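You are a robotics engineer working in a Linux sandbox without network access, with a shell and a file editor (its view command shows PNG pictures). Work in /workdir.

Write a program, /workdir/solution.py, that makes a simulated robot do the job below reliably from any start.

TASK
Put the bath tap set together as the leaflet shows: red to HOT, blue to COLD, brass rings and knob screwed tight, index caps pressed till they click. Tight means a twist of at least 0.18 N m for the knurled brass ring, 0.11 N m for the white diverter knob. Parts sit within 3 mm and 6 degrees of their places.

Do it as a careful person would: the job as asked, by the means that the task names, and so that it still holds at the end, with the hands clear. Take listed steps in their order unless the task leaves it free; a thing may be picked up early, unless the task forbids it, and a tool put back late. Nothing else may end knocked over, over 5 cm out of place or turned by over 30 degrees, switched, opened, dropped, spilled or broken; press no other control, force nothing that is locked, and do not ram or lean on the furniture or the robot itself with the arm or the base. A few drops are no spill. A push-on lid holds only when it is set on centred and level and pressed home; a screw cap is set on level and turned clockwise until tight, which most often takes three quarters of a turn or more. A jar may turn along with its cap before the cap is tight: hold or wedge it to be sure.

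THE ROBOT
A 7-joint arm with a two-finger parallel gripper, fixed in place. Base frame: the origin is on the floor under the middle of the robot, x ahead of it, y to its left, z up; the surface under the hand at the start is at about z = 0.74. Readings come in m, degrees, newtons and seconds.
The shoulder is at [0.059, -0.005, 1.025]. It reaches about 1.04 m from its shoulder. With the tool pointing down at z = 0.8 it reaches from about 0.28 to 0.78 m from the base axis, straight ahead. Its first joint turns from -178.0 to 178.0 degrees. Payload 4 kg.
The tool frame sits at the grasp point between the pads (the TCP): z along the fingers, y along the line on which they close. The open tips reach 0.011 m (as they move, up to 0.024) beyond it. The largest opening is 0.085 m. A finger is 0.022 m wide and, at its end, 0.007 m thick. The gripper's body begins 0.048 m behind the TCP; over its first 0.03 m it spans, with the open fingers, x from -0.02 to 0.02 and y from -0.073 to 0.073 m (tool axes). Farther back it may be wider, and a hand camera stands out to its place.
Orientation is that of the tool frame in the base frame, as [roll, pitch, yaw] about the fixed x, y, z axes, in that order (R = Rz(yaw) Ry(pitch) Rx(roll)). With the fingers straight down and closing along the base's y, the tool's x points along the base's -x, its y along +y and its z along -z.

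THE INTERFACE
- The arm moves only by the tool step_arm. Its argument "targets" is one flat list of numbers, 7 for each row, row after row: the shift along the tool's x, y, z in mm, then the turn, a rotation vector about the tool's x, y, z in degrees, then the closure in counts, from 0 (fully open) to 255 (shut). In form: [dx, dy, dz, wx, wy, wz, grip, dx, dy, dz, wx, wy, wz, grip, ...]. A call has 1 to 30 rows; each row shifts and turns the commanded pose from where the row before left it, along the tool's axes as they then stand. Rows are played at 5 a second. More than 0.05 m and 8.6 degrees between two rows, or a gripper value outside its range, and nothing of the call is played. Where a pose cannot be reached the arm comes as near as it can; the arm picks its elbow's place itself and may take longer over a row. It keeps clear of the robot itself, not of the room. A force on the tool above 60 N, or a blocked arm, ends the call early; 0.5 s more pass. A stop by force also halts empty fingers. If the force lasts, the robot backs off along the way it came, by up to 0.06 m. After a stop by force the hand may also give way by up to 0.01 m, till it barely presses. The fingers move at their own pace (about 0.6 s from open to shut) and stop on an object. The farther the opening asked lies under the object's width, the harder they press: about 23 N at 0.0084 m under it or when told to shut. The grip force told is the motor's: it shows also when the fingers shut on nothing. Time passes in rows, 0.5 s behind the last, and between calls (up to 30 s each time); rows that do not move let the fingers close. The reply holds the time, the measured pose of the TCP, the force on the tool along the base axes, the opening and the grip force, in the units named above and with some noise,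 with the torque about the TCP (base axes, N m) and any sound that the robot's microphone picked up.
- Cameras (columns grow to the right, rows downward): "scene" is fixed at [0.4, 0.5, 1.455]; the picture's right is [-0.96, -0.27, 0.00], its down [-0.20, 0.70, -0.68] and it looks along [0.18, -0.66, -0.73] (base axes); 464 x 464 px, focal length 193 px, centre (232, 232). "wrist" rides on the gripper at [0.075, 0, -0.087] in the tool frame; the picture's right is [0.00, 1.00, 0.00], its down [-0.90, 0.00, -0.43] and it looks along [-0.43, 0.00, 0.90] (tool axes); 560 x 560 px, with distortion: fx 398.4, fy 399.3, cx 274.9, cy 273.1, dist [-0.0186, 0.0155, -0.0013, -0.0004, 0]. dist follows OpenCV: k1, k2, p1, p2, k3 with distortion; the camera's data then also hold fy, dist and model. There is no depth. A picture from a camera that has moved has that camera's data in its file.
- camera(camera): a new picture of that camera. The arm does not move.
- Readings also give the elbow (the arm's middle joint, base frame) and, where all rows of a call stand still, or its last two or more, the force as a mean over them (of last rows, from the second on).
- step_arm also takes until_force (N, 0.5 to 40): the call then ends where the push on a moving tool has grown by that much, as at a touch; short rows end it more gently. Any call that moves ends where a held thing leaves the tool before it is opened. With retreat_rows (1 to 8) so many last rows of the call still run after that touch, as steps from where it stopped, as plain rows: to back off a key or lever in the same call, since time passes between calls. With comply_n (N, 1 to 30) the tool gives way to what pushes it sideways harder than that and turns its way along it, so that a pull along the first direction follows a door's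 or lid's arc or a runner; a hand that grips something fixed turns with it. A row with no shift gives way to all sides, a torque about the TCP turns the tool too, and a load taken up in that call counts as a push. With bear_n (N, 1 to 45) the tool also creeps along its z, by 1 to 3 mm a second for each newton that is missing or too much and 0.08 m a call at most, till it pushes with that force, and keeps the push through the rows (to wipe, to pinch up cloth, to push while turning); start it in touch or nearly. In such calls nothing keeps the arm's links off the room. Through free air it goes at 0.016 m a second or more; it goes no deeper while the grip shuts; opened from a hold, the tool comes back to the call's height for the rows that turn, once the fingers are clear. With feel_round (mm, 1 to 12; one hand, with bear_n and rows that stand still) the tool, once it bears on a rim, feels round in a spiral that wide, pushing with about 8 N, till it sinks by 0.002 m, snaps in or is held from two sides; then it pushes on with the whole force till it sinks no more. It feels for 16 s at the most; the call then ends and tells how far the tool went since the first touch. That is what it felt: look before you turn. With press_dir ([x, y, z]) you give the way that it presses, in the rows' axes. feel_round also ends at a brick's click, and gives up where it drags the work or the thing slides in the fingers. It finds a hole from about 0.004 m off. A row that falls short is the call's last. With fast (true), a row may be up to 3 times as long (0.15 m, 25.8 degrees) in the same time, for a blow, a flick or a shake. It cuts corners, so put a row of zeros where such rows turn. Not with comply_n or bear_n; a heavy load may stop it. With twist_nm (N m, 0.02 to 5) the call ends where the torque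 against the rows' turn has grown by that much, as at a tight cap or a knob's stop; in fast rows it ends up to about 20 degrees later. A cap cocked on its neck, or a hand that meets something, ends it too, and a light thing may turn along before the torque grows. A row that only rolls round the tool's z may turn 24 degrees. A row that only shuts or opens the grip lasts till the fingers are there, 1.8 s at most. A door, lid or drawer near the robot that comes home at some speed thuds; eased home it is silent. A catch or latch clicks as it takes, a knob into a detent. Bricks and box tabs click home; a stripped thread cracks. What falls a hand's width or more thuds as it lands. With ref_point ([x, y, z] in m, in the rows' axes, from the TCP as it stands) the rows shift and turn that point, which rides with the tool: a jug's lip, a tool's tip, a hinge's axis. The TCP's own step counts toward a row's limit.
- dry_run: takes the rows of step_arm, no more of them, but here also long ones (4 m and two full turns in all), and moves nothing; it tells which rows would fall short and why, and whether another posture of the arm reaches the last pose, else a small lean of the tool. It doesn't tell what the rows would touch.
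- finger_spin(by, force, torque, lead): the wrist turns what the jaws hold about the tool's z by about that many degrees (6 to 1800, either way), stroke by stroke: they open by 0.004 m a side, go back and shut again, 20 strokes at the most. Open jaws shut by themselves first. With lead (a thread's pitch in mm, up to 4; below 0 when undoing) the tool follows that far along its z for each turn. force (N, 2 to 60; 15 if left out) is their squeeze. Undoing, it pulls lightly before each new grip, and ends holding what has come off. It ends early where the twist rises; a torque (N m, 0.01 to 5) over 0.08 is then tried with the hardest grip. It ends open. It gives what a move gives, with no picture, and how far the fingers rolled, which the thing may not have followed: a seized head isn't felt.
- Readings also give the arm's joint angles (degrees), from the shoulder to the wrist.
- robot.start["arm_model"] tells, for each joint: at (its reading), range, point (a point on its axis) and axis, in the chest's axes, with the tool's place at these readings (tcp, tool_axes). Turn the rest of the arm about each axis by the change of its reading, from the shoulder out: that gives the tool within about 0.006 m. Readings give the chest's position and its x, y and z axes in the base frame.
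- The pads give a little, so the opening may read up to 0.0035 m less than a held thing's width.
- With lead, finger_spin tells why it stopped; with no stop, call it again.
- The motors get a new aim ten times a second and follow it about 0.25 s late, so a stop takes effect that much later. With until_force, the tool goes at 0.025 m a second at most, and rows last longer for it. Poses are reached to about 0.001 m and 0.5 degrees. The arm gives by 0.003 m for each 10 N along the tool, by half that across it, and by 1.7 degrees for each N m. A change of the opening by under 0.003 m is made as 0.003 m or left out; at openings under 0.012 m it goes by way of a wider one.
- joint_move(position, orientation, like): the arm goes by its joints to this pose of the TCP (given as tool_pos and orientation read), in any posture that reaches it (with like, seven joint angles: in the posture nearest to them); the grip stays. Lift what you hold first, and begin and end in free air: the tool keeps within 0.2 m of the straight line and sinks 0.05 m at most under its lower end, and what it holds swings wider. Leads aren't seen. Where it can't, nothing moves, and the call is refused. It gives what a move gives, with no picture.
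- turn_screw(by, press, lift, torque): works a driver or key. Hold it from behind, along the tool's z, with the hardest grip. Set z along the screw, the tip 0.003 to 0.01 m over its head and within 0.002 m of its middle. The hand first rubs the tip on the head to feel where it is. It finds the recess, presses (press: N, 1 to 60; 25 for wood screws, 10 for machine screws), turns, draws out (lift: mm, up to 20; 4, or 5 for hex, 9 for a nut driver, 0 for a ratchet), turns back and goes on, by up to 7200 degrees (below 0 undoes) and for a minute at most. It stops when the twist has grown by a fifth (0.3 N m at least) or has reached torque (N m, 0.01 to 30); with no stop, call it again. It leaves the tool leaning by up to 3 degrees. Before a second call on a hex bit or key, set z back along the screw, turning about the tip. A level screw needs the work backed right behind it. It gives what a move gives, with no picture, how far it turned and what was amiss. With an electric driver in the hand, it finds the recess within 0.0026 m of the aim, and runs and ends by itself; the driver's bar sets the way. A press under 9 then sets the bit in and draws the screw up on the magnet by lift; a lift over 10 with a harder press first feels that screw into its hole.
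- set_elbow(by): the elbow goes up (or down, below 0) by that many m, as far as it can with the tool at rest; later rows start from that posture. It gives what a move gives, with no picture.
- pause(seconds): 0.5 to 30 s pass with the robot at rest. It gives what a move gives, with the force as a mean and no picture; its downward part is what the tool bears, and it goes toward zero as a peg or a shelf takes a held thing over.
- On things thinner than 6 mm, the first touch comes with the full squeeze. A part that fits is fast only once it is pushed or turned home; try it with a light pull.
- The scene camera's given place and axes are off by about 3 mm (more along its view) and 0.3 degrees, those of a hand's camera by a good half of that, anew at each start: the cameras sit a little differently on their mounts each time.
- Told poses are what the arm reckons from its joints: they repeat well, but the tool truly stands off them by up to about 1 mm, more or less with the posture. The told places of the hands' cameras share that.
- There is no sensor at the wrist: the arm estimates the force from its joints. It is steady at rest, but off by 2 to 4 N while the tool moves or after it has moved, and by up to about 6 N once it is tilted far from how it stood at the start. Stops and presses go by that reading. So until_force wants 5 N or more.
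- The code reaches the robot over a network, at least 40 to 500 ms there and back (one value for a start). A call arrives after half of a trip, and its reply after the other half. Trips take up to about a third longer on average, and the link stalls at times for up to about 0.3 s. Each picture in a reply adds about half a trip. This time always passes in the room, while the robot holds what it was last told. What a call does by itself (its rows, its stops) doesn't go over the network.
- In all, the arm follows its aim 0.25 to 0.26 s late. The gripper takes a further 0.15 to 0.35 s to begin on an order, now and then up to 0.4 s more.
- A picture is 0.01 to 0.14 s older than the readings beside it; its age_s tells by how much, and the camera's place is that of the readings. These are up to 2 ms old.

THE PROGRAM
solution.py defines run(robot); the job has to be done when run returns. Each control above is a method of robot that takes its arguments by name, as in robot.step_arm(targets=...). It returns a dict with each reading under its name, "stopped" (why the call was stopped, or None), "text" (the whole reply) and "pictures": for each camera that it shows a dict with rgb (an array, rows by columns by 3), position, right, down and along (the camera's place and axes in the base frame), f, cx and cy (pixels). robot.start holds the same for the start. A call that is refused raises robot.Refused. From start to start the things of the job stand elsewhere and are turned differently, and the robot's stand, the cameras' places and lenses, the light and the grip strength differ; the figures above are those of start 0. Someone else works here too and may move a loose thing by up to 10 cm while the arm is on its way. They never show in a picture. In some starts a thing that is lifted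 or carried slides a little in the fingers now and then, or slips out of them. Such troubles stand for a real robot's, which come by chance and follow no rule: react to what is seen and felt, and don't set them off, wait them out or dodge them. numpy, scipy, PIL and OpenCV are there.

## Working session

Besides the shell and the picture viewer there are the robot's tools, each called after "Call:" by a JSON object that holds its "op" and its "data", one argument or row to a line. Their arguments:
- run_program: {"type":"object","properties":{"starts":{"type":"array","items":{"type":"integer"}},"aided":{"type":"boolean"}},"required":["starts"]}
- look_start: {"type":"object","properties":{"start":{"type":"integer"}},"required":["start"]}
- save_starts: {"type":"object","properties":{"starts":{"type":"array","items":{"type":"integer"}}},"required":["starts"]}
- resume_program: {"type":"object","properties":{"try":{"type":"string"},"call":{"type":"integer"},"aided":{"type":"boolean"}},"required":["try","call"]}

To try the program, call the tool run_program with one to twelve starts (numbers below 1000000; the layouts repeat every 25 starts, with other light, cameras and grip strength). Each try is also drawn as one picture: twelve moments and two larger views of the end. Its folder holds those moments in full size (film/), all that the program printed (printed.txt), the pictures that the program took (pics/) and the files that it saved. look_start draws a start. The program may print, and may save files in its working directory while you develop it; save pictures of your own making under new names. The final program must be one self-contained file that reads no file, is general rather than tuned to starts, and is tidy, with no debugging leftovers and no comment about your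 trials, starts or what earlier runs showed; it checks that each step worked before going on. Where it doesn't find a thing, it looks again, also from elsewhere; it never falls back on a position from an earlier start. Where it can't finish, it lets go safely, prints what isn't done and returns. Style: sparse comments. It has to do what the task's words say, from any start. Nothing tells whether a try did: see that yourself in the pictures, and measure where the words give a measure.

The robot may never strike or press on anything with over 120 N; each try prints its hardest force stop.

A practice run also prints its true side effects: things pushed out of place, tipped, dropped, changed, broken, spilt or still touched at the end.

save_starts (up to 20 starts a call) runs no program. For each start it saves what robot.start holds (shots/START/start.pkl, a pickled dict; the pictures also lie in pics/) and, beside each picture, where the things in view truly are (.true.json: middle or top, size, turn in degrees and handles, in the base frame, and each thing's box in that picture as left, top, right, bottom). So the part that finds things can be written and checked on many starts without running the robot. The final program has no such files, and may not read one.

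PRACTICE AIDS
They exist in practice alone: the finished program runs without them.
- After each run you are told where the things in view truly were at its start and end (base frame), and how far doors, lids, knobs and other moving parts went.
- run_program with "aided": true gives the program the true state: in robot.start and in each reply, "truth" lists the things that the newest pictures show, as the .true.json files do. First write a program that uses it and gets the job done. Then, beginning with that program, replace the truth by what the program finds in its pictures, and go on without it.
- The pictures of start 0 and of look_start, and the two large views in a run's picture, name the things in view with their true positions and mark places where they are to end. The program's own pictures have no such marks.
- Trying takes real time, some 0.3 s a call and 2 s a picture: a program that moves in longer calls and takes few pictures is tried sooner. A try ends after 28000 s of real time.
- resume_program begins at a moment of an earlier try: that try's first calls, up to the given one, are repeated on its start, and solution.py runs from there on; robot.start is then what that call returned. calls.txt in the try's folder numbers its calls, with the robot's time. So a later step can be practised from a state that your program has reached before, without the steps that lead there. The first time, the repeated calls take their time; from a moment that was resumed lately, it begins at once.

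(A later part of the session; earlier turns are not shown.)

View /workdir/runs/002_start1/pics/000_wrist.png

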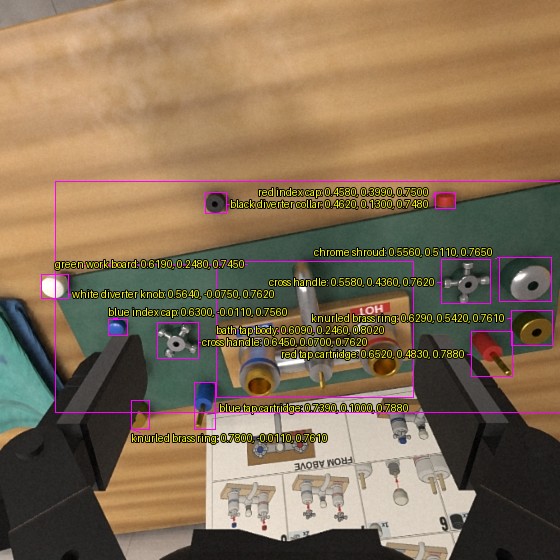

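```bash
mkdir -p /workdir/dev; cd /workdir; cat > dev/base.py <<'EOF'
import numpy as np, cv2, time
from scipy.spatial.transform import Rotation as Rot

def rot_of(rpy):
    return Rot.from_euler('xyz', rpy, degrees=True).as_matrix()

def down(yaw, lean=0.0, lean_dir=None):
    """yaw: base heading of tool -x (camera look direction). lean: tips outward along lean_dir"""
    R = Rot.from_euler('z', yaw, degrees=True).as_matrix() @ np.diag([-1., 1, -1])
    if lean:
        a = np.radians(yaw if lean_dir is None else lean_dir)
        ax = np.array([np.sin(a), -np.cos(a), 0])
        R = Rot.from_rotvec(ax * np.radians(lean)).as_matrix() @ R
    return R

class Arm:
    def __init__(s, robot):
        s.r = robot; s.grip = 0; s.take(robot.start)
    def take(s, rep):
        s.rep = rep
        if 'tool_pos' in rep:
            s.p = np.array(rep['tool_pos']); s.R = rot_of(rep['orientation'])
        return rep
    def rows(s, p0, R0, p1, R1, step=0.04, turn=8.0, grip=None):
        g = s.grip if grip is None else grip
        rv = Rot.from_matrix(R0.T @ R1).as_rotvec()
        n = max(1, int(np.ceil(max(np.linalg.norm(p1 - p0) / step, np.degrees(np.linalg.norm(rv)) / turn))))
        out = []; R = R0; dR = Rot.from_rotvec(rv / n).as_matrix()
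        for i in range(n):
            out.append(list(R.T @ (p1 - p0) / n * 1000) + list(np.degrees(rv / n)) + [g]); R = R @ dR
        return out
    def play(s, rows, **kw):
        for i in range(0, len(rows), 30):
            rep = s.take(s.r.step_arm(targets=[float(x) for r in rows[i:i+30] for x in r], **kw))
            if rep['stopped']: break
        return rep
    def go(s, p, R=None, step=0.04, turn=8.0, **kw):
        R = s.R if R is None else R
        p = np.array(p, float)
        rep = s.play(s.rows(s.p, s.R, p, R, step, turn), **kw)
        print('go', p.round(4), 'err mm', ((s.p - p) * 1000).round(1), 'deg', np.degrees(Rot.from_matrix(R.T @ s.R).as_rotvec()).round(2), rep['stopped'], rep['joint angles'], rep['force'], list(rep.get('pictures', {})))
        return rep
    def setgrip(s, g):
        s.grip = g
        rep = s.play([[0]*6+[g]])
        print('grip', g, rep['gripper_width'], rep['finger_force'], rep['force'])
        return rep
    def look(s, target, dist, yaw, pitch):
        """camera looks at target from dist; pitch: angle of view from vertical"""
        R = down(yaw, pitch - 25.5)
        al = R @ np.array([-0.43, 0, 0.9025])
        cam = np.array(target) - al * dist
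        return s.go(cam - R @ np.array([0.075, 0, -0.087]), R)
EOF
cat dev/base.py > solution.py; cat >> solution.py <<'EOF'

def run(robot):
    a = Arm(robot)
    rep = a.look([0.83, 0.28, 0.88], 0.42, 11, 45)
    print(rep['text']); print(rep.keys())
    r = robot.camera(camera='wrist'); print(r['text'], r.keys())
    for dy in (-0.1, 0, 0.1):
        for dz,dx in ((0.95,0.9), (0.83,0.8)):
            a.look([dx - 0.19*dy, 0.29 + dy, dz], 0.25, 11, 45)
            robot.camera(camera='wrist')
    a.look([0.609, 0.246, 0.82], 0.25, 11, 25.5); robot.camera(camera='wrist')
    a.look([0.609, 0.246, 0.82], 0.25, 11, 0); robot.camera(camera='wrist')
    a.look([0.609, 0.246, 0.82], 0.25, 11, 60); robot.camera(camera='wrist')
    a.look([0.59, 0.48, 0.77], 0.24, 11, 25); robot.camera(camera='wrist')
    a.look([0.64, 0.03, 0.77], 0.24, 11, 25); robot.camera(camera='wrist')
    for g in (50,100,150,200,230,255,0): a.setgrip(g)
    for r in (0.75,0.8,0.85,0.9,0.95):
        for lean in (0,15,30):
            rows = a.rows(a.p,a.R,np.array([r,0,0.78]),down(0,lean),step=0.5,turn=90)
            d = robot.dry_run(targets=[float(x) for q in rows for x in q])
            print(r,lean,d['text'])
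    print(d)
EOF
```

```text
(no output)
```

Call:
{"op": "run_program", "data": {
  "starts": [1]
}}

```text
start 1: the program ran to its end; ended at 40 s after 46 calls; force stops 0; side effects: none; picture: runs/003_start1/film.png
truly, at the start (base frame, m): bath tap body middle [0.609, 0.246, 0.802], turned -79.0 degrees; red tap cartridge middle [0.652, 0.483, 0.788], turned 40.0 degrees; chrome shroud middle [0.556, 0.511, 0.765], turned -79.0 degrees; cross handle middle [0.558, 0.436, 0.762], turned -84.0 degrees; blue tap cartridge middle [0.739, 0.1, 0.788], turned -25.0 degrees; chrome shroud middle [0.694, -0.008, 0.765], turned 28.0 degrees; cross handle middle [0.645, 0.07, 0.762], turned -34.0 degrees; black diverter collar middle [0.462, 0.13, 0.748], turned -118.0 degrees; knurled brass ring middle [0.629, 0.542, 0.761], turned 78.0 degrees; red index cap middle [0.458, 0.399, 0.75], turned -84.0 degrees; knurled brass ring middle [0.78, -0.011, 0.761], turned 39.0 degrees; blue index cap middle [0.63, -0.011, 0.756], turned -123.0 degrees; white diverter knob middle [0.564, -0.075, 0.762], turned 53.0 degrees; green work board middle [0.619, 0.248, 0.745], turned -79.0 degrees
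truly, at the end (base frame, m): bath tap body middle [0.609, 0.246, 0.802], turned -79.0 degrees; red tap cartridge middle [0.652, 0.483, 0.788], turned 40.0 degrees; chrome shroud middle [0.556, 0.511, 0.765], turned -79.0 degrees; cross handle middle [0.558, 0.436, 0.762], turned -84.0 degrees; blue tap cartridge middle [0.739, 0.1, 0.788], turned -25.0 degrees; chrome shroud middle [0.694, -0.008, 0.765], turned 28.0 degrees; cross handle middle [0.645, 0.07, 0.762], turned -34.0 degrees; black diverter collar middle [0.462, 0.13, 0.748], turned -118.0 degrees; knurled brass ring middle [0.629, 0.542, 0.761], turned 78.0 degrees; knurled brass ring middle [0.78, -0.011, 0.761], turned 39.0 degrees; blue index cap middle [0.63, -0.011, 0.756], turned -123.0 degrees; white diverter knob middle [0.564, -0.075, 0.762], turned 53.0 degrees; green work board middle [0.619, 0.248, 0.745], turned -79.0 degrees; folded pyjama top middle [0.706, -0.208, 0.771], turned -77.0 degrees; folded pyjama top middle [0.715, -0.202, 0.75], turned -80.0 degrees; tap leaflet middle [0.855, 0.318, 0.873], turned -80.0 degrees
[0.6388 0.2518 0.9591] err mm [-22.1  -4.4  -0.7] deg [ 0.04 -9.1  -0.09] None [21.8, 66.9, -5.1, 11.2, 1.0, 117.9, 167.0] [-3.1, -1.1, 1.2] []
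go [0.5056 0.2259 0.9158] err mm [-0.4 -1.5 -0.1] deg [-0.19 -0.1   0.16] None [50.1, 20.1, 19.7, 123.6, 48.9, 7.6, 110.4] [2.5, -1.2, 1.2] []
go [0.5634 0.4748 0.8998] err mm [-0.7  0.3 -1.8] deg [ 0.   0.1 -0.2] None [40.2, 65.5, -16.2, 24.4, 14.4, 91.4, 144.4] [-1.2, -1.4, 0.6] []
go [0.6134 0.0248 0.8998] err mm [-0.8  0.3  1.3] deg [-0.2 -0.1  0.2] None [-14.9, 44.8, -33.5, 74.4, 24.6, 68.3, 170.8] [-0.7, 0.1, 1.8] []
grip 50 0.0683 0.0 [-1.1, 0.0, 1.2]
grip 100 0.0524 0.0 [-1.4, -0.1, 1.5]
grip 150 0.0352 0.1 [-1.1, 0.1, 1.3]
grip 200 0.0184 0.1 [-1.4, 0.1, 1.3]
grip 230 0.0087 0.1 [-1.4, 0.1, 1.3]
grip 255 0.0 24.0 [-1.3, 0.1, 1.2]
grip 0 0.0851 0.0 [-1.3, 0.0, 1.3]
0.75 0 every row is in reach
0.75 15 every row is in reach
0.75 30 every row is in reach
0.8 0 would fall short: row 1 (row 1: joint 7 at its end (1 is at the shoulder); short by 0.017 m and 1.0 degrees; no clear posture reaches the last pose from here; it does with the tool turned by [0.0, -15.0, 0.0] degrees about the base axes)
0.8 15 every row is in reach
0.8 30 every row is in reach
0.85 0 would fall short: row 1 (row 1: joint 7 at its end (1 is at the shoulder); short by 0.076 m and 3.0 degrees; no clear posture reaches the last pose from here; it does with the tool turned by [0.0, -30.0, 0.0] degrees about the base axes)
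0.85 15 every row is in reach
0.85 30 every row is in reach
0.9 0 would fall short: row 1 (row 1: joint 7 at its end (1 is at the shoulder); short by 0.133 m and 4.0 degrees; no clear posture reaches the last pose from here)
0.9 15 would fall short: row 1 (row 1: joint 7 at its end (1 is at the shoulder); short by 0.052 m and 3.0 degrees; no clear posture reaches the last pose from here; it does with the tool turned by [21.0, -21.0, 5.0] degrees about the base axes)
0.9 30 every row is in reach
0.95 0 would fall short: row 1 (row 1: joint 7 at its end (1 is at the shoulder); short by 0.187 m and 5.0 degrees; no clear posture reaches the last pose from here)
0.95 15 would fall short: row 1 (row 1: joint 7 at its end (1 is at the shoulder); short by 0.122 m and 7.0 degrees; no clear posture reaches the last pose from here; it does with the tool turned by [0.0, -30.0, 0.0] degrees about the base axes)
0.95 30 every row is in reach
{'stopped': None, 'text': 'every row is in reach', 'every row is in reach': '', 'pictures': {}}
```

```bash
cd /workdir; ls runs/003_start1 runs/003_start1/pics; head -c 5000 runs/003_start1/printed.txt; head -20 runs/003_start1/calls.txt
```

```text
runs/003_start1:
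calls.txt
film
film.png
pics
printed.txt
solution.py

runs/003_start1/pics:
000_scene.json
000_scene.png
000_wrist.json
000_wrist.png
002_wrist.json
002_wrist.png
005_wrist.json
005_wrist.png
007_wrist.json
007_wrist.png
010_wrist.json
010_wrist.png
012_wrist.json
012_wrist.png
014_wrist.json
014_wrist.png
017_wrist.json
017_wrist.png
019_wrist.json
019_wrist.png
021_wrist.json
021_wrist.png
024_wrist.json
024_wrist.png
026_wrist.json
026_wrist.png
029_wrist.json
029_wrist.png
go [0.6366 0.2424 1.12  ] err mm [-0.5 -1.3  1.7] deg [ 0.07 -0.4  -0.09] None [12.5, 31.9, -26.1, 55.5, 21.4, 76.9, 156.7] [1.4, -0.5, 0.5] []
time_s: 2.5
tool_pos: [0.6361, 0.2411, 1.1217]
orientation: [-179.9, 19.9, -168.9]
force: [1.4, -0.5, 0.5]
ft_torque: [0.15, 0.12, 0.08]
gripper_width: 0.0851
finger_force: 0.1
joint angles: [12.5, 31.9, -26.1, 55.5, 21.4, 76.9, 156.7]
elbow: [0.276, 0.0421, 1.3827]
joints allow a turn about the tool's z of: [360.0, -20.0]
chest position: [-0.0002, 0.0001, 1.0249]
chest axes: [[1.0, 0.0, 0.0], [0.0, 1.0, 0.0], [0.0, 0.0, 1.0]]
dict_keys(['stopped', 'text', 'time_s', 'tool_pos', 'orientation', 'force', 'ft_torque', 'gripper_width', 'finger_force', 'joint angles', 'elbow', "joints allow a turn about the tool's z of", 'chest position', 'chest axes', 'pictures'])
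taken dict_keys(['stopped', 'text', 'taken', 'pictures'])
go [0.8435 0.1753 1.0698] err mm [-58.5  19.6  11.1] deg [-0.17 -0.    0.09] None [15.4, 61.7, -22.6, 1.2, 23.8, 97.8, 175.6] [1.5, -1.2, 1.4] []
go [0.7435 0.1753 0.9498] err mm [0.1 0.1 0.3] deg [-0.07  0.1   0.09] None [5.3, 47.2, -22.1, 58.8, 21.7, 57.9, 164.3] [1.2, -1.4, 0.0] []
go [0.8245 0.2753 1.0698] err mm [-27.6 -32.6 -39. ] deg [ 0.2 -0.3  0. ] None [19.2, 66.0, -19.7, 1.2, 22.7, 93.3, 172.1] [1.1, -1.3, 0.5] []
go [0.7245 0.2753 0.9498] err mm [ 0.2 -1.3 -0.4] deg [ 0.07 -0.2   0.19] None [16.1, 49.2, -20.1, 54.3, 23.6, 60.5, 155.3] [1.6, -1.5, 1.2] []
go [0.8055 0.3753 1.0698] err mm [-38.6 -45.7 -56. ] deg [-0.2 -0.1 -0. ] None [26.8, 67.4, -17.5, 1.1, 22.6, 92.6, 164.9] [1.9, -2.2, 0.9] []
go [0.7055 0.3753 0.9498] err mm [ 0.1 -0.9  0.1] deg [-0.1 -0.  -0. ] None [27.4, 54.3, -17.0, 42.9, 23.5, 67.0, 149.5] [1.3, -0.7, 1.2] []
go [0.5771 0.2398 0.9586] err mm [0.4 0.  0.1] deg [ 0.2 -0.4  0. ] None [13.7, 41.2, -23.0, 65.6, 15.8, 75.7, 155.7] [0.2, 0.0, -0.5] []
go [0.6388 0.2518 0.9591] err mm [-22.1  -4.4  -0.7] deg [ 0.04 -9.1  -0.09] None [21.8, 66.9, -5.1, 11.2, 1.0, 117.9, 167.0] [-3.1, -1.1, 1.2] []
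go [0.5056 0.2259 0.9158] err mm [-0.4 -1.5 -0.1] deg [-0.19 -0.1   0.16] None [50.1, 20.1, 19.7, 123.6, 48.9, 7.6, 110.4] [2.5, -1.2, 1.2] []
go [0.5634 0.4748 0.8998] err mm [-0.7  0.3 -1.8] deg [ 0.   0.1 -0.2] None [40.2, 65.5, -16.2, 24.4, 14.4, 91.4, 144.4] [-1.2, -1.4, 0.6] []
go [0.6134 0.0248 0.8998] err mm [-0.8  0.3  1.3] deg [-0.2 -0.1  0.2] None [-14.9, 44.8, -33.5, 74.4, 24.6, 68.3, 170.8] [-0.7, 0.1, 1.8] []
grip 50 0.0683 0.0 [-1.1, 0.0, 1.2]
grip 100 0.0524 0.0 [-1.4, -0.1, 1.5]
grip 150 0.0352 0.1 [-1.1, 0.1, 1.3]
grip 200 0.0184 0.1 [-1.4, 0.1, 1.3]
grip 230 0.0087 0.1 [-1.4, 0.1, 1.3]
grip 255 0.0 24.0 [-1.3, 0.1, 1.2]
grip 0 0.0851 0.0 [-1.3, 0.0, 1.3]
0.75 0 every row is in reach
0.75 15 every row is in reach
0.75 30 every row is in reach
0.8 0 would fall short: row 1 (row 1: joint 7 at its end (1 is at the shoulder); short by 0.017 m and 1.0 degrees; no clear posture reaches the last pose from here; it does with the tool turned by [0.0, -15.0, 0.0] degrees about the base axes)
0.8 15 every row is in reach
0.8 30 every row is in reach
0.85 0 would fall short: row 1 (row 1: joint 7 at its end (1 is at the shoulder); short by 0.076 m and 3.0 degrees; no clear posture reaches the last pose from here; it does with the tool turned by [0.0, -30.0, 0.0] degrees about the base axes)
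0.85 15 every row is in reach
0.85 30 every row is in reach
0.9 0 would fall short: row 1 (row 1: joint 7 at its end (1 is at the shoulder); short by 0.133 m and 4.0 degrees; no clear posture reaches the last pose from here)
0.9 15 would fall short: row 1 (row 1: joint 7 at its end (1 is at the shoulder); short by 0.052 m and 3.0 degrees; no clear posture reaches the last pose from here; it does with the tool turned by [21.0, -21.0, 5.0] degrees about the base axes)
0.9 30 every row is in reach
0.95 0 would fall short: row 1 (row 1: joint 7 at its end (1 is at the shoulder); short by 0.187 m and 5.0 degrees; no clear posture reaches the last pose from here)
0.95 15 would fall short: row 1 (row 1: joint 7 at its end (1 is at the shoulder); short by 0.122 m and 7.0 degrees; no clear posture reaches the last pose from here; it does with the tool turned by [0.0, -30.0, 0.0] degrees about the base axes)
0.95 30 every row is in reach
{'stopped': None, 'text': 'every row is in reach', 'every row is in reach': '', 'pictures': {}}
1 2.5 s step_arm
2 2.6 s camera
3 5.5 s step_arm
4 5.6 s camera
5 8.3 s step_arm
6 8.4 s camera
7 10.7 s step_arm
8 10.8 s camera
9 12.8 s step_arm
10 12.9 s camera
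11 15.0 s step_arm
12 15.0 s camera
13 17.4 s step_arm
14 17.5 s camera
15 19.2 s step_arm
16 19.3 s camera
17 21.1 s step_arm
18 21.2 s camera
19 24.2 s step_arm
20 24.3 s camera
```

```bash
cd /workdir; cat > dev/sheet.py <<'EOF'
import sys, cv2, numpy as np
# usage: sheet.py out cols scale [rot] files...
out, cols, sc = sys.argv[1], int(sys.argv[2]), float(sys.argv[3])
fs = sys.argv[4:]
rot = fs[0]=='rot'
if rot: fs = fs[1:]
ims=[]
for f in fs:
    im=cv2.imread(f)
    if rot: im=im[::-1,::-1].copy()
    im=cv2.resize(im,(int(560*sc),int(560*sc)),interpolation=cv2.INTER_CUBIC if sc>1 else cv2.INTER_AREA)
    cv2.putText(im,'/'.join(f.split('/')[-3::2])[:-4],(3,14),0,0.45,(0,255,255),1)
    ims.append(im)
while len(ims)%cols: ims.append(ims[0]*0)
cv2.imwrite(out,np.vstack([np.hstack(ims[i:i+cols]) for i in range(0,len(ims),cols)]))
EOF
P=runs/003_start1/pics; python3 dev/sheet.py v/a.png 2 1.6 rot $P/002_wrist.png $P/005_wrist.png $P/010_wrist.png $P/014_wrist.png;  python3 dev/sheet.py v/b.png 2 1.6 rot $P/007_wrist.png $P/012_wrist.png $P/017_wrist.png $P/019_wrist.png
```

```text
(no output)
```

View /workdir/v/a.png

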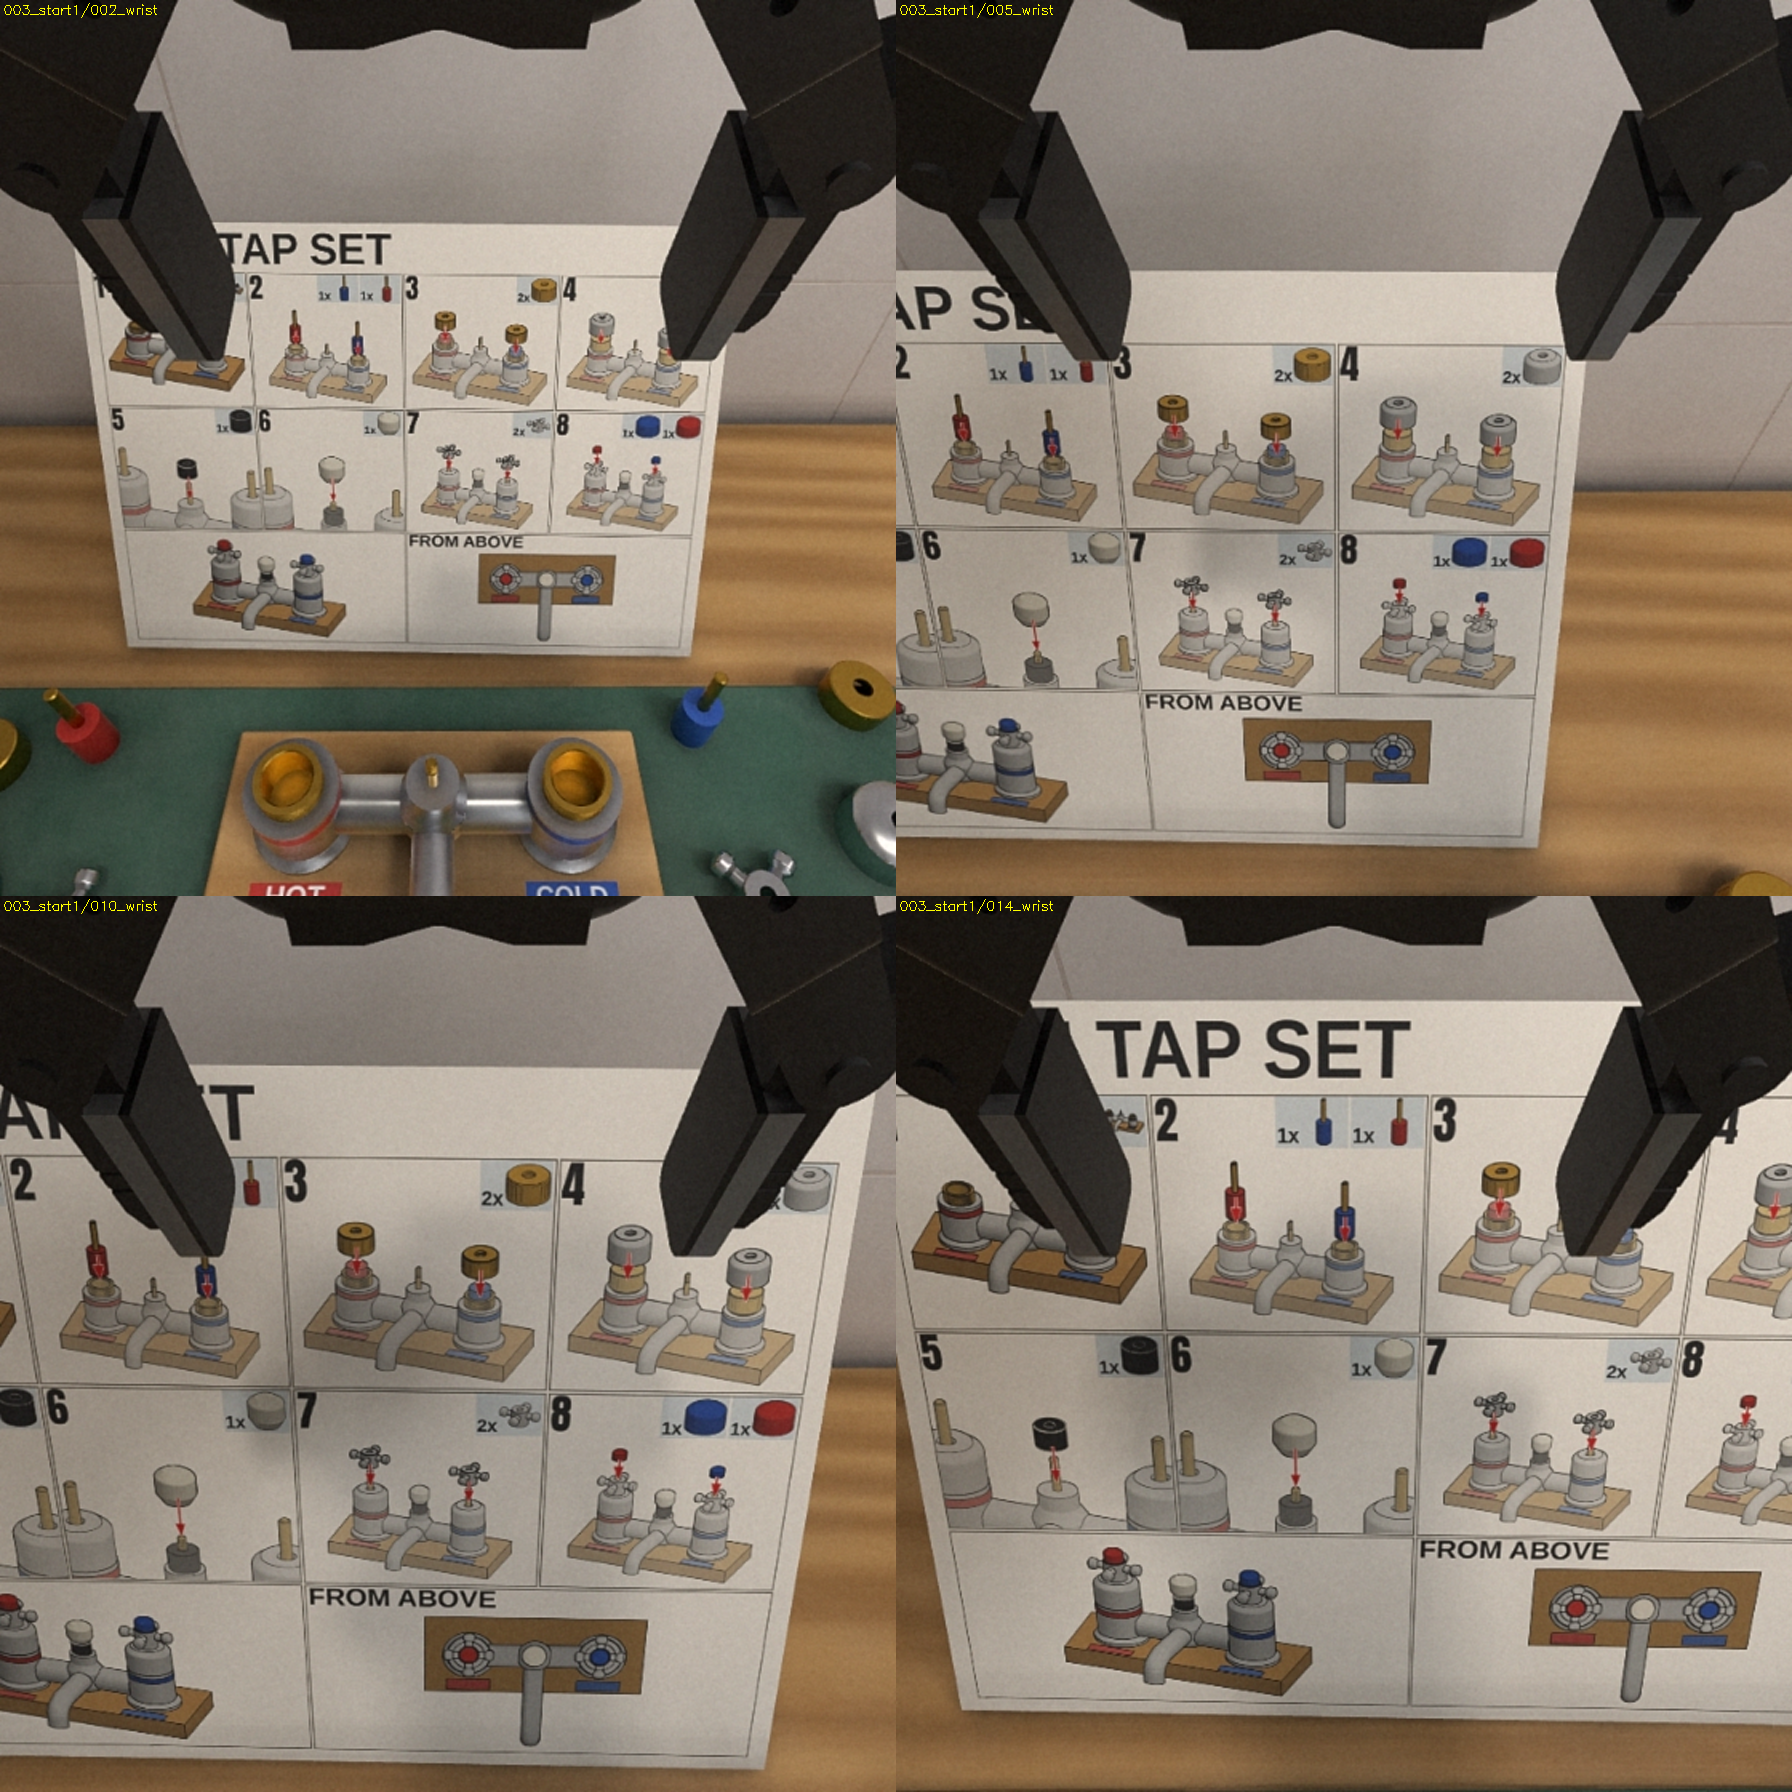

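```bash
cd /workdir; P=runs/003_start1/pics; python3 dev/sheet.py v/a.png 2 1.6 rot $P/019_wrist.png $P/024_wrist.png $P/026_wrist.png $P/029_wrist.png; python3 -c "
import cv2,numpy as np
im=cv2.imread('$P/012_wrist.png')[::-1,::-1]
cv2.imwrite('v/b.png',cv2.resize(im,None,fx=2.5,fy=2.5,interpolation=cv2.INTER_CUBIC))"
```

```text
(no output)
```

View /workdir/v/a.png

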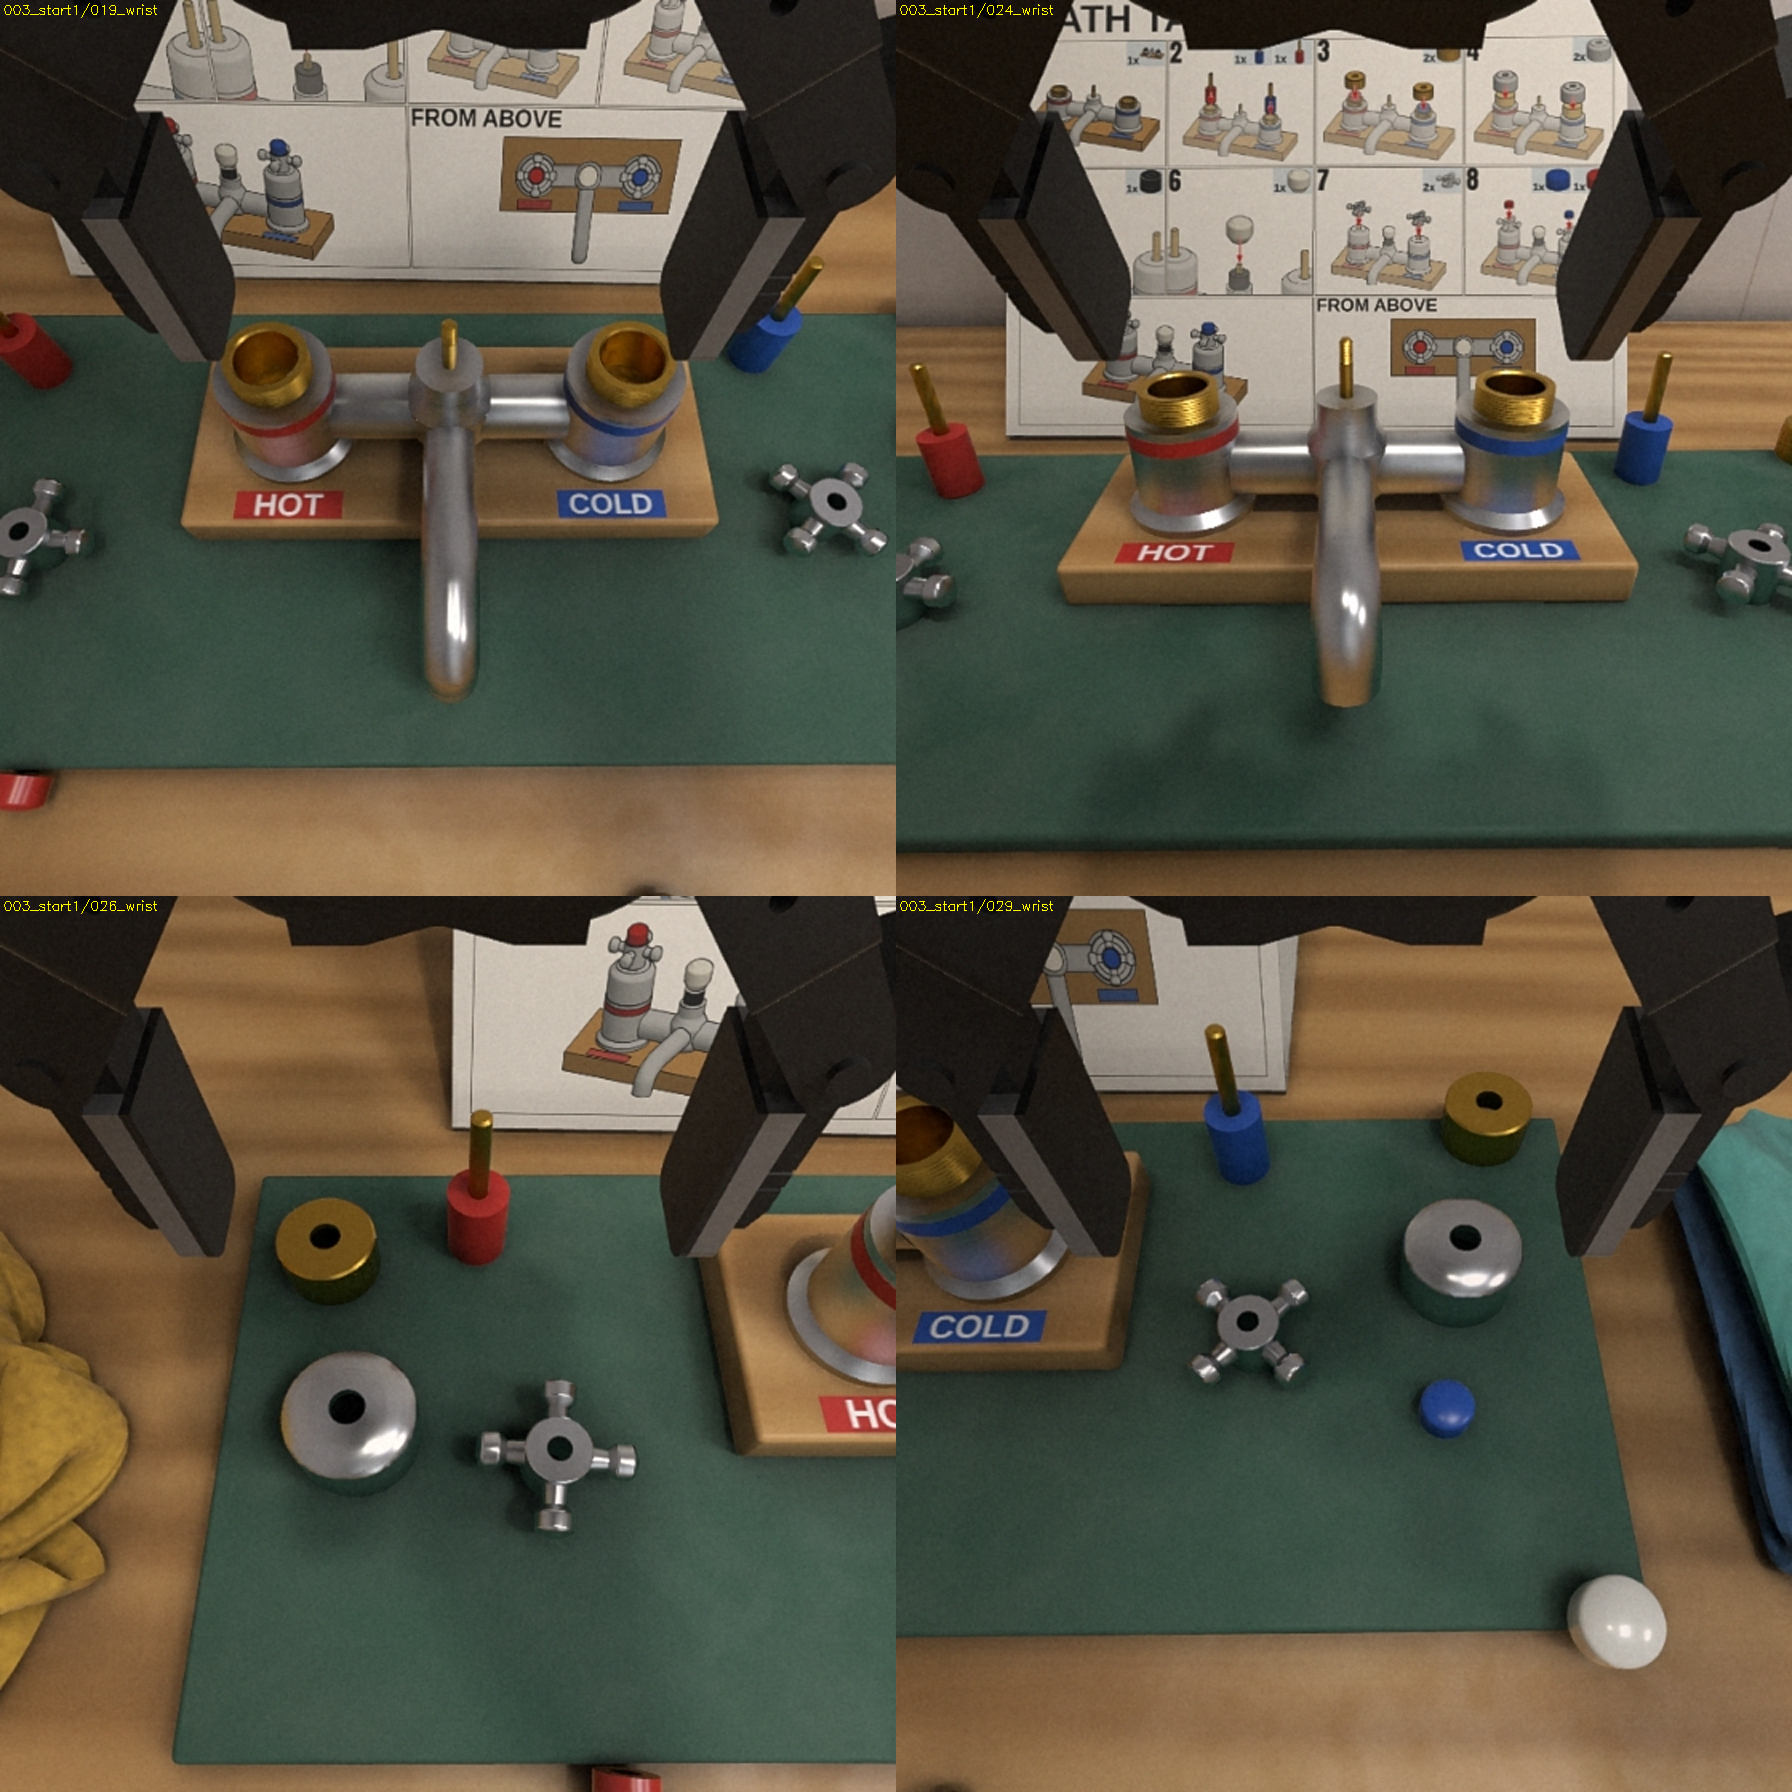

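View /workdir/v/b.png

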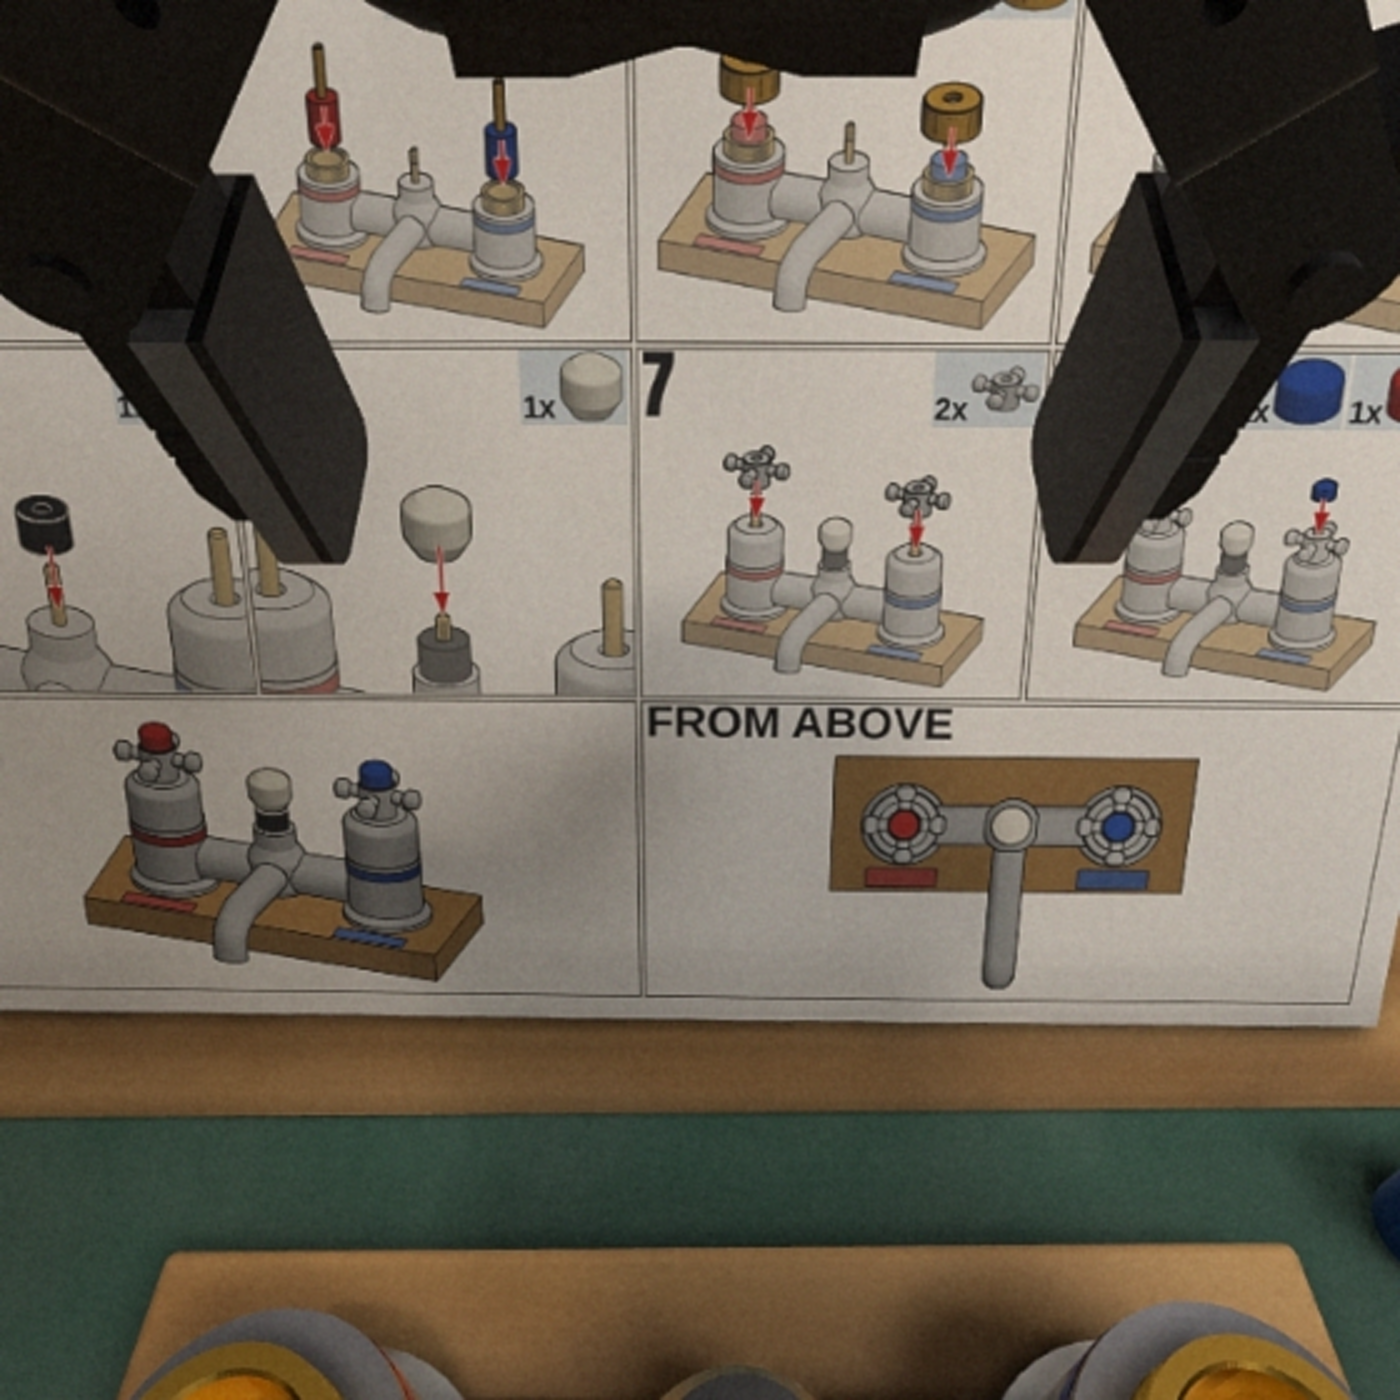

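View /workdir/runs/003_start1/film.png

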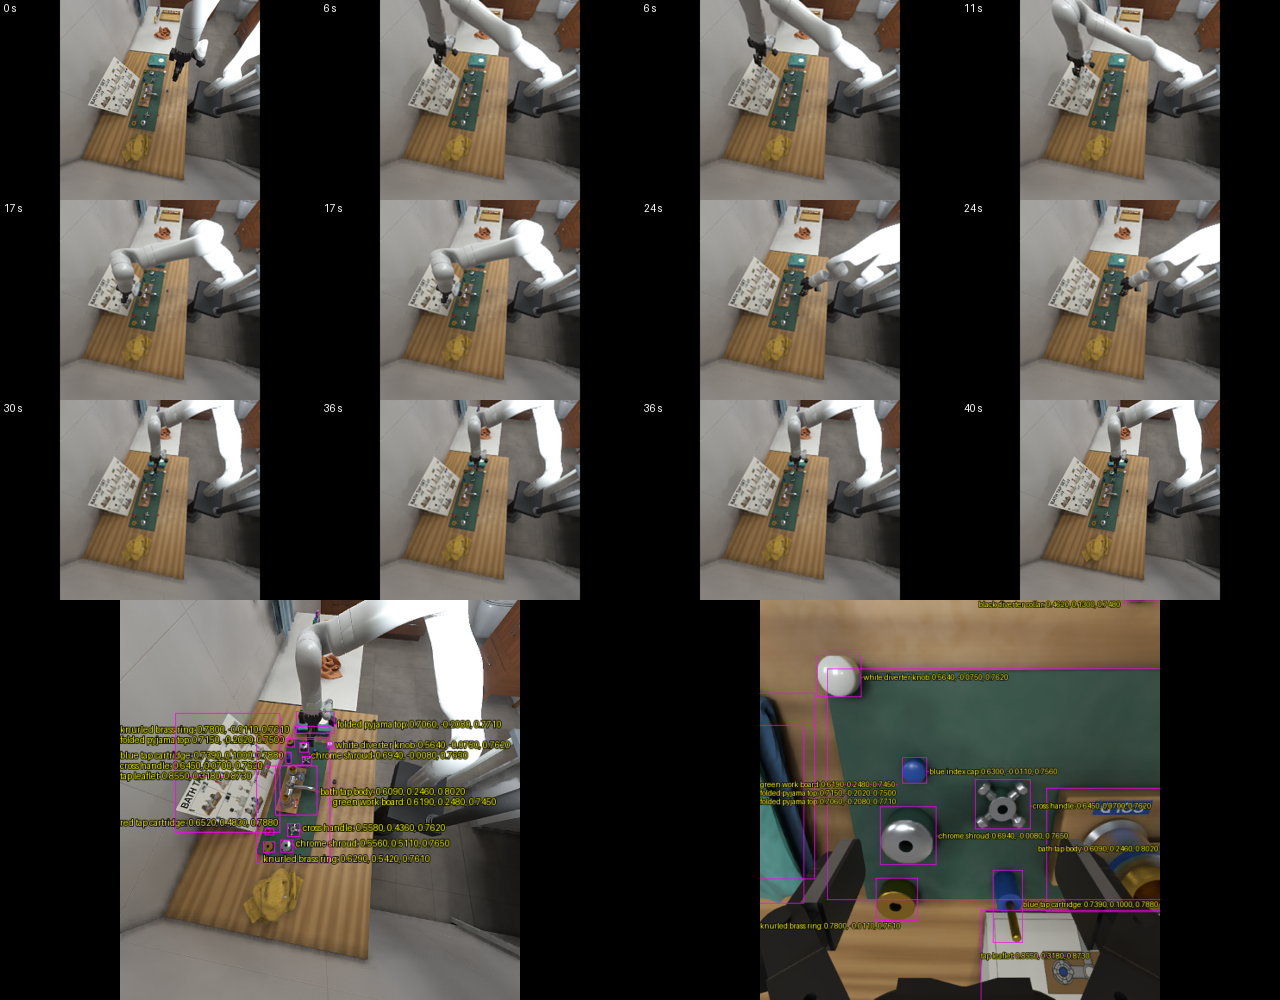

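```bash
cd /workdir; ls runs/003_start1/film; python3 -c "
import json,pickle,numpy as np
for i in range(12):
    d=pickle.load(open(f'shots/{i}/start.pkl','rb'))
    w=d['pictures']['wrist']; s=d['pictures']['scene']
    from scipy.spatial.transform import Rotation as Rot
    R=Rot.from_euler('xyz',d['orientation'],degrees=True).as_matrix()
    print(i,(R.T@(w['position']-d['tool_pos'])).round(4),(R.T@w['along']).round(3),w['f'],w['fy'],w['cx'],w['cy'],w['dist'], s['position'], s['f'], s.get('dist'))
    m=d['arm_model']; print('   ',m['point'][0],m['range'])
"; python3 -c "
import json
for i in (1,3,4,7):
  for x in json.load(open(f'/workdir/shots/{i}/pics/000_wrist.true.json'))['things']: print(i,x['name'],x['centre'],x['size'],x['yaw'],x['tilt']) if x['name'] in('green work board','tap leaflet','red index cap','white diverter knob') or 'cloth' in x['name'] or 'towel' in x['name'] else 0
"
```

```text
00_0s.png
01_6s.png
02_6s.png
03_11s.png
04_17s.png
05_17s.png
06_24s.png
07_24s.png
08_30s.png
09_36s.png
10_36s.png
11_40s.png
0 [ 0.0743  0.0002 -0.0884] [-0.431 -0.001  0.902] 398.4 399.3 274.9 273.1 [-0.0186  0.0155 -0.0013 -0.0004  0.    ] [0.4   0.5   1.455] 192.8 None
    [0.06, 0.0, -0.1284] [[-175.0, 175.0], [-126.0, 126.0], [-175.0, 175.0], [2.0, 145.0], [-175.0, 175.0], [-117.0, 117.0], [-175.0, 175.0]]
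1 [ 0.0746  0.0002 -0.0882] [-0.432  0.     0.902] 398.4 399.3 274.9 273.1 [-0.0186  0.0155 -0.0013 -0.0004  0.    ] [0.4    0.5    1.4554] 175.7 None
    [0.06, 0.0, -0.1284] [[-175.0, 175.0], [-126.0, 126.0], [-175.0, 175.0], [2.0, 145.0], [-175.0, 175.0], [-117.0, 117.0], [-175.0, 175.0]]
2 [ 0.0744  0.0001 -0.088 ] [-0.43   0.001  0.903] 398.4 399.3 274.9 273.1 [-0.0186  0.0155 -0.0013 -0.0004  0.    ] [ 0.05  -0.65   1.455] 168.9 None
    [0.06, 0.0, -0.1284] [[-175.0, 175.0], [-126.0, 126.0], [-175.0, 175.0], [2.0, 145.0], [-175.0, 175.0], [-117.0, 117.0], [-175.0, 175.0]]
3 [ 0.0745 -0.0002 -0.0883] [-0.428  0.     0.904] 398.4 399.3 274.9 273.1 [-0.0186  0.0155 -0.0013 -0.0004  0.    ] [0.4   0.5   1.295] 205.3 None
    [0.06, 0.0, -0.1284] [[-175.0, 175.0], [-126.0, 126.0], [-175.0, 175.0], [2.0, 145.0], [-175.0, 175.0], [-117.0, 117.0], [-175.0, 175.0]]
4 [ 0.0743  0.0003 -0.0879] [-0.431 -0.001  0.902] 398.4 399.3 274.9 273.1 [-0.0186  0.0155 -0.0013 -0.0004  0.    ] [0.4    0.5    1.4545] 155.5 None
    [0.06, 0.0, -0.1284] [[-175.0, 175.0], [-126.0, 126.0], [-175.0, 175.0], [2.0, 145.0], [-175.0, 175.0], [-117.0, 117.0], [-175.0, 175.0]]
5 [ 0.074  -0.0001 -0.0878] [-0.432  0.     0.902] 398.4 399.3 274.9 273.1 [-0.0186  0.0155 -0.0013 -0.0004  0.    ] [ 0.22   -0.65    1.4549] 202.2 None
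    [0.06, 0.0, -0.1284] [[-175.0, 175.0], [-126.0, 126.0], [-175.0, 175.0], [2.0, 145.0], [-175.0, 175.0], [-117.0, 117.0], [-175.0, 175.0]]
6 [ 0.0748  0.     -0.0879] [-0.431  0.001  0.902] 398.4 399.3 274.9 273.1 [-0.0186  0.0155 -0.0013 -0.0004  0.    ] [ 0.05  -0.5    1.295] 155.5 None
    [0.06, 0.0, -0.1284] [[-175.0, 175.0], [-126.0, 126.0], [-175.0, 175.0], [2.0, 145.0], [-175.0, 175.0], [-117.0, 117.0], [-175.0, 175.0]]
7 [ 0.0744  0.     -0.0885] [-0.429  0.     0.903] 398.4 399.3 274.9 273.1 [-0.0186  0.0155 -0.0013 -0.0004  0.    ] [0.4    0.65   1.4555] 200.7 None
    [0.06, 0.0, -0.1284] [[-175.0, 175.0], [-126.0, 126.0], [-175.0, 175.0], [2.0, 145.0], [-175.0, 175.0], [-117.0, 117.0], [-175.0, 175.0]]
8 [ 0.0742  0.     -0.0882] [-0.429  0.001  0.903] 398.4 399.3 274.9 273.1 [-0.0186  0.0155 -0.0013 -0.0004  0.    ] [0.22  0.5   1.295] 224.3 None
    [0.06, 0.0, -0.1284] [[-175.0, 175.0], [-126.0, 126.0], [-175.0, 175.0], [2.0, 145.0], [-175.0, 175.0], [-117.0, 117.0], [-175.0, 175.0]]
9 [ 0.0743  0.0003 -0.0881] [-0.43  -0.001  0.903] 398.4 399.3 274.9 273.1 [-0.0186  0.0155 -0.0013 -0.0004  0.    ] [0.22   0.5    1.2955] 196.0 None
    [0.06, 0.0, -0.1284] [[-175.0, 175.0], [-126.0, 126.0], [-175.0, 175.0], [2.0, 145.0], [-175.0, 175.0], [-117.0, 117.0], [-175.0, 175.0]]
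10 [ 0.0739  0.0001 -0.0882] [-0.431  0.     0.903] 398.4 399.3 274.9 273.1 [-0.0186  0.0155 -0.0013 -0.0004  0.    ] [ 0.4    -0.65    1.4555] 240.3 None
    [0.06, 0.0, -0.1284] [[-175.0, 175.0], [-126.0, 126.0], [-175.0, 175.0], [2.0, 145.0], [-175.0, 175.0], [-117.0, 117.0], [-175.0, 175.0]]
11 [ 0.0741 -0.     -0.0881] [-0.43  -0.002  0.903] 398.4 399.3 274.9 273.1 [-0.0186  0.0155 -0.0013 -0.0004  0.    ] [ 0.22   -0.65    1.4553] 160.3 None
    [0.06, 0.0, -0.1284] [[-175.0, 175.0], [-126.0, 126.0], [-175.0, 175.0], [2.0, 145.0], [-175.0, 175.0], [-117.0, 117.0], [-175.0, 175.0]]
1 red index cap [0.458, 0.399, 0.75] [0.021, 0.021, 0.013] -84.0 90
1 white diverter knob [0.564, -0.075, 0.762] [0.028, 0.028, 0.025] 53.0 0
1 green work board [0.619, 0.248, 0.745] [0.65, 0.24, 0.01] -79.0 0
3 red index cap [0.416, 0.49, 0.75] [0.021, 0.021, 0.013] -89.0 90
3 white diverter knob [0.406, -0.007, 0.754] [0.028, 0.028, 0.025] 78.0 90
3 green work board [0.573, 0.281, 0.745] [0.65, 0.24, 0.01] -85.0 0
4 red index cap [0.511, 0.473, 0.751] [0.021, 0.021, 0.013] -14.0 34
4 white diverter knob [0.547, 0.07, 0.762] [0.028, 0.028, 0.025] -91.0 0
7 red index cap [0.528, 0.448, 0.751] [0.021, 0.021, 0.013] -82.0 36
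7 white diverter knob [0.44, 0.029, 0.752] [0.028, 0.028, 0.025] -81.0 180
```

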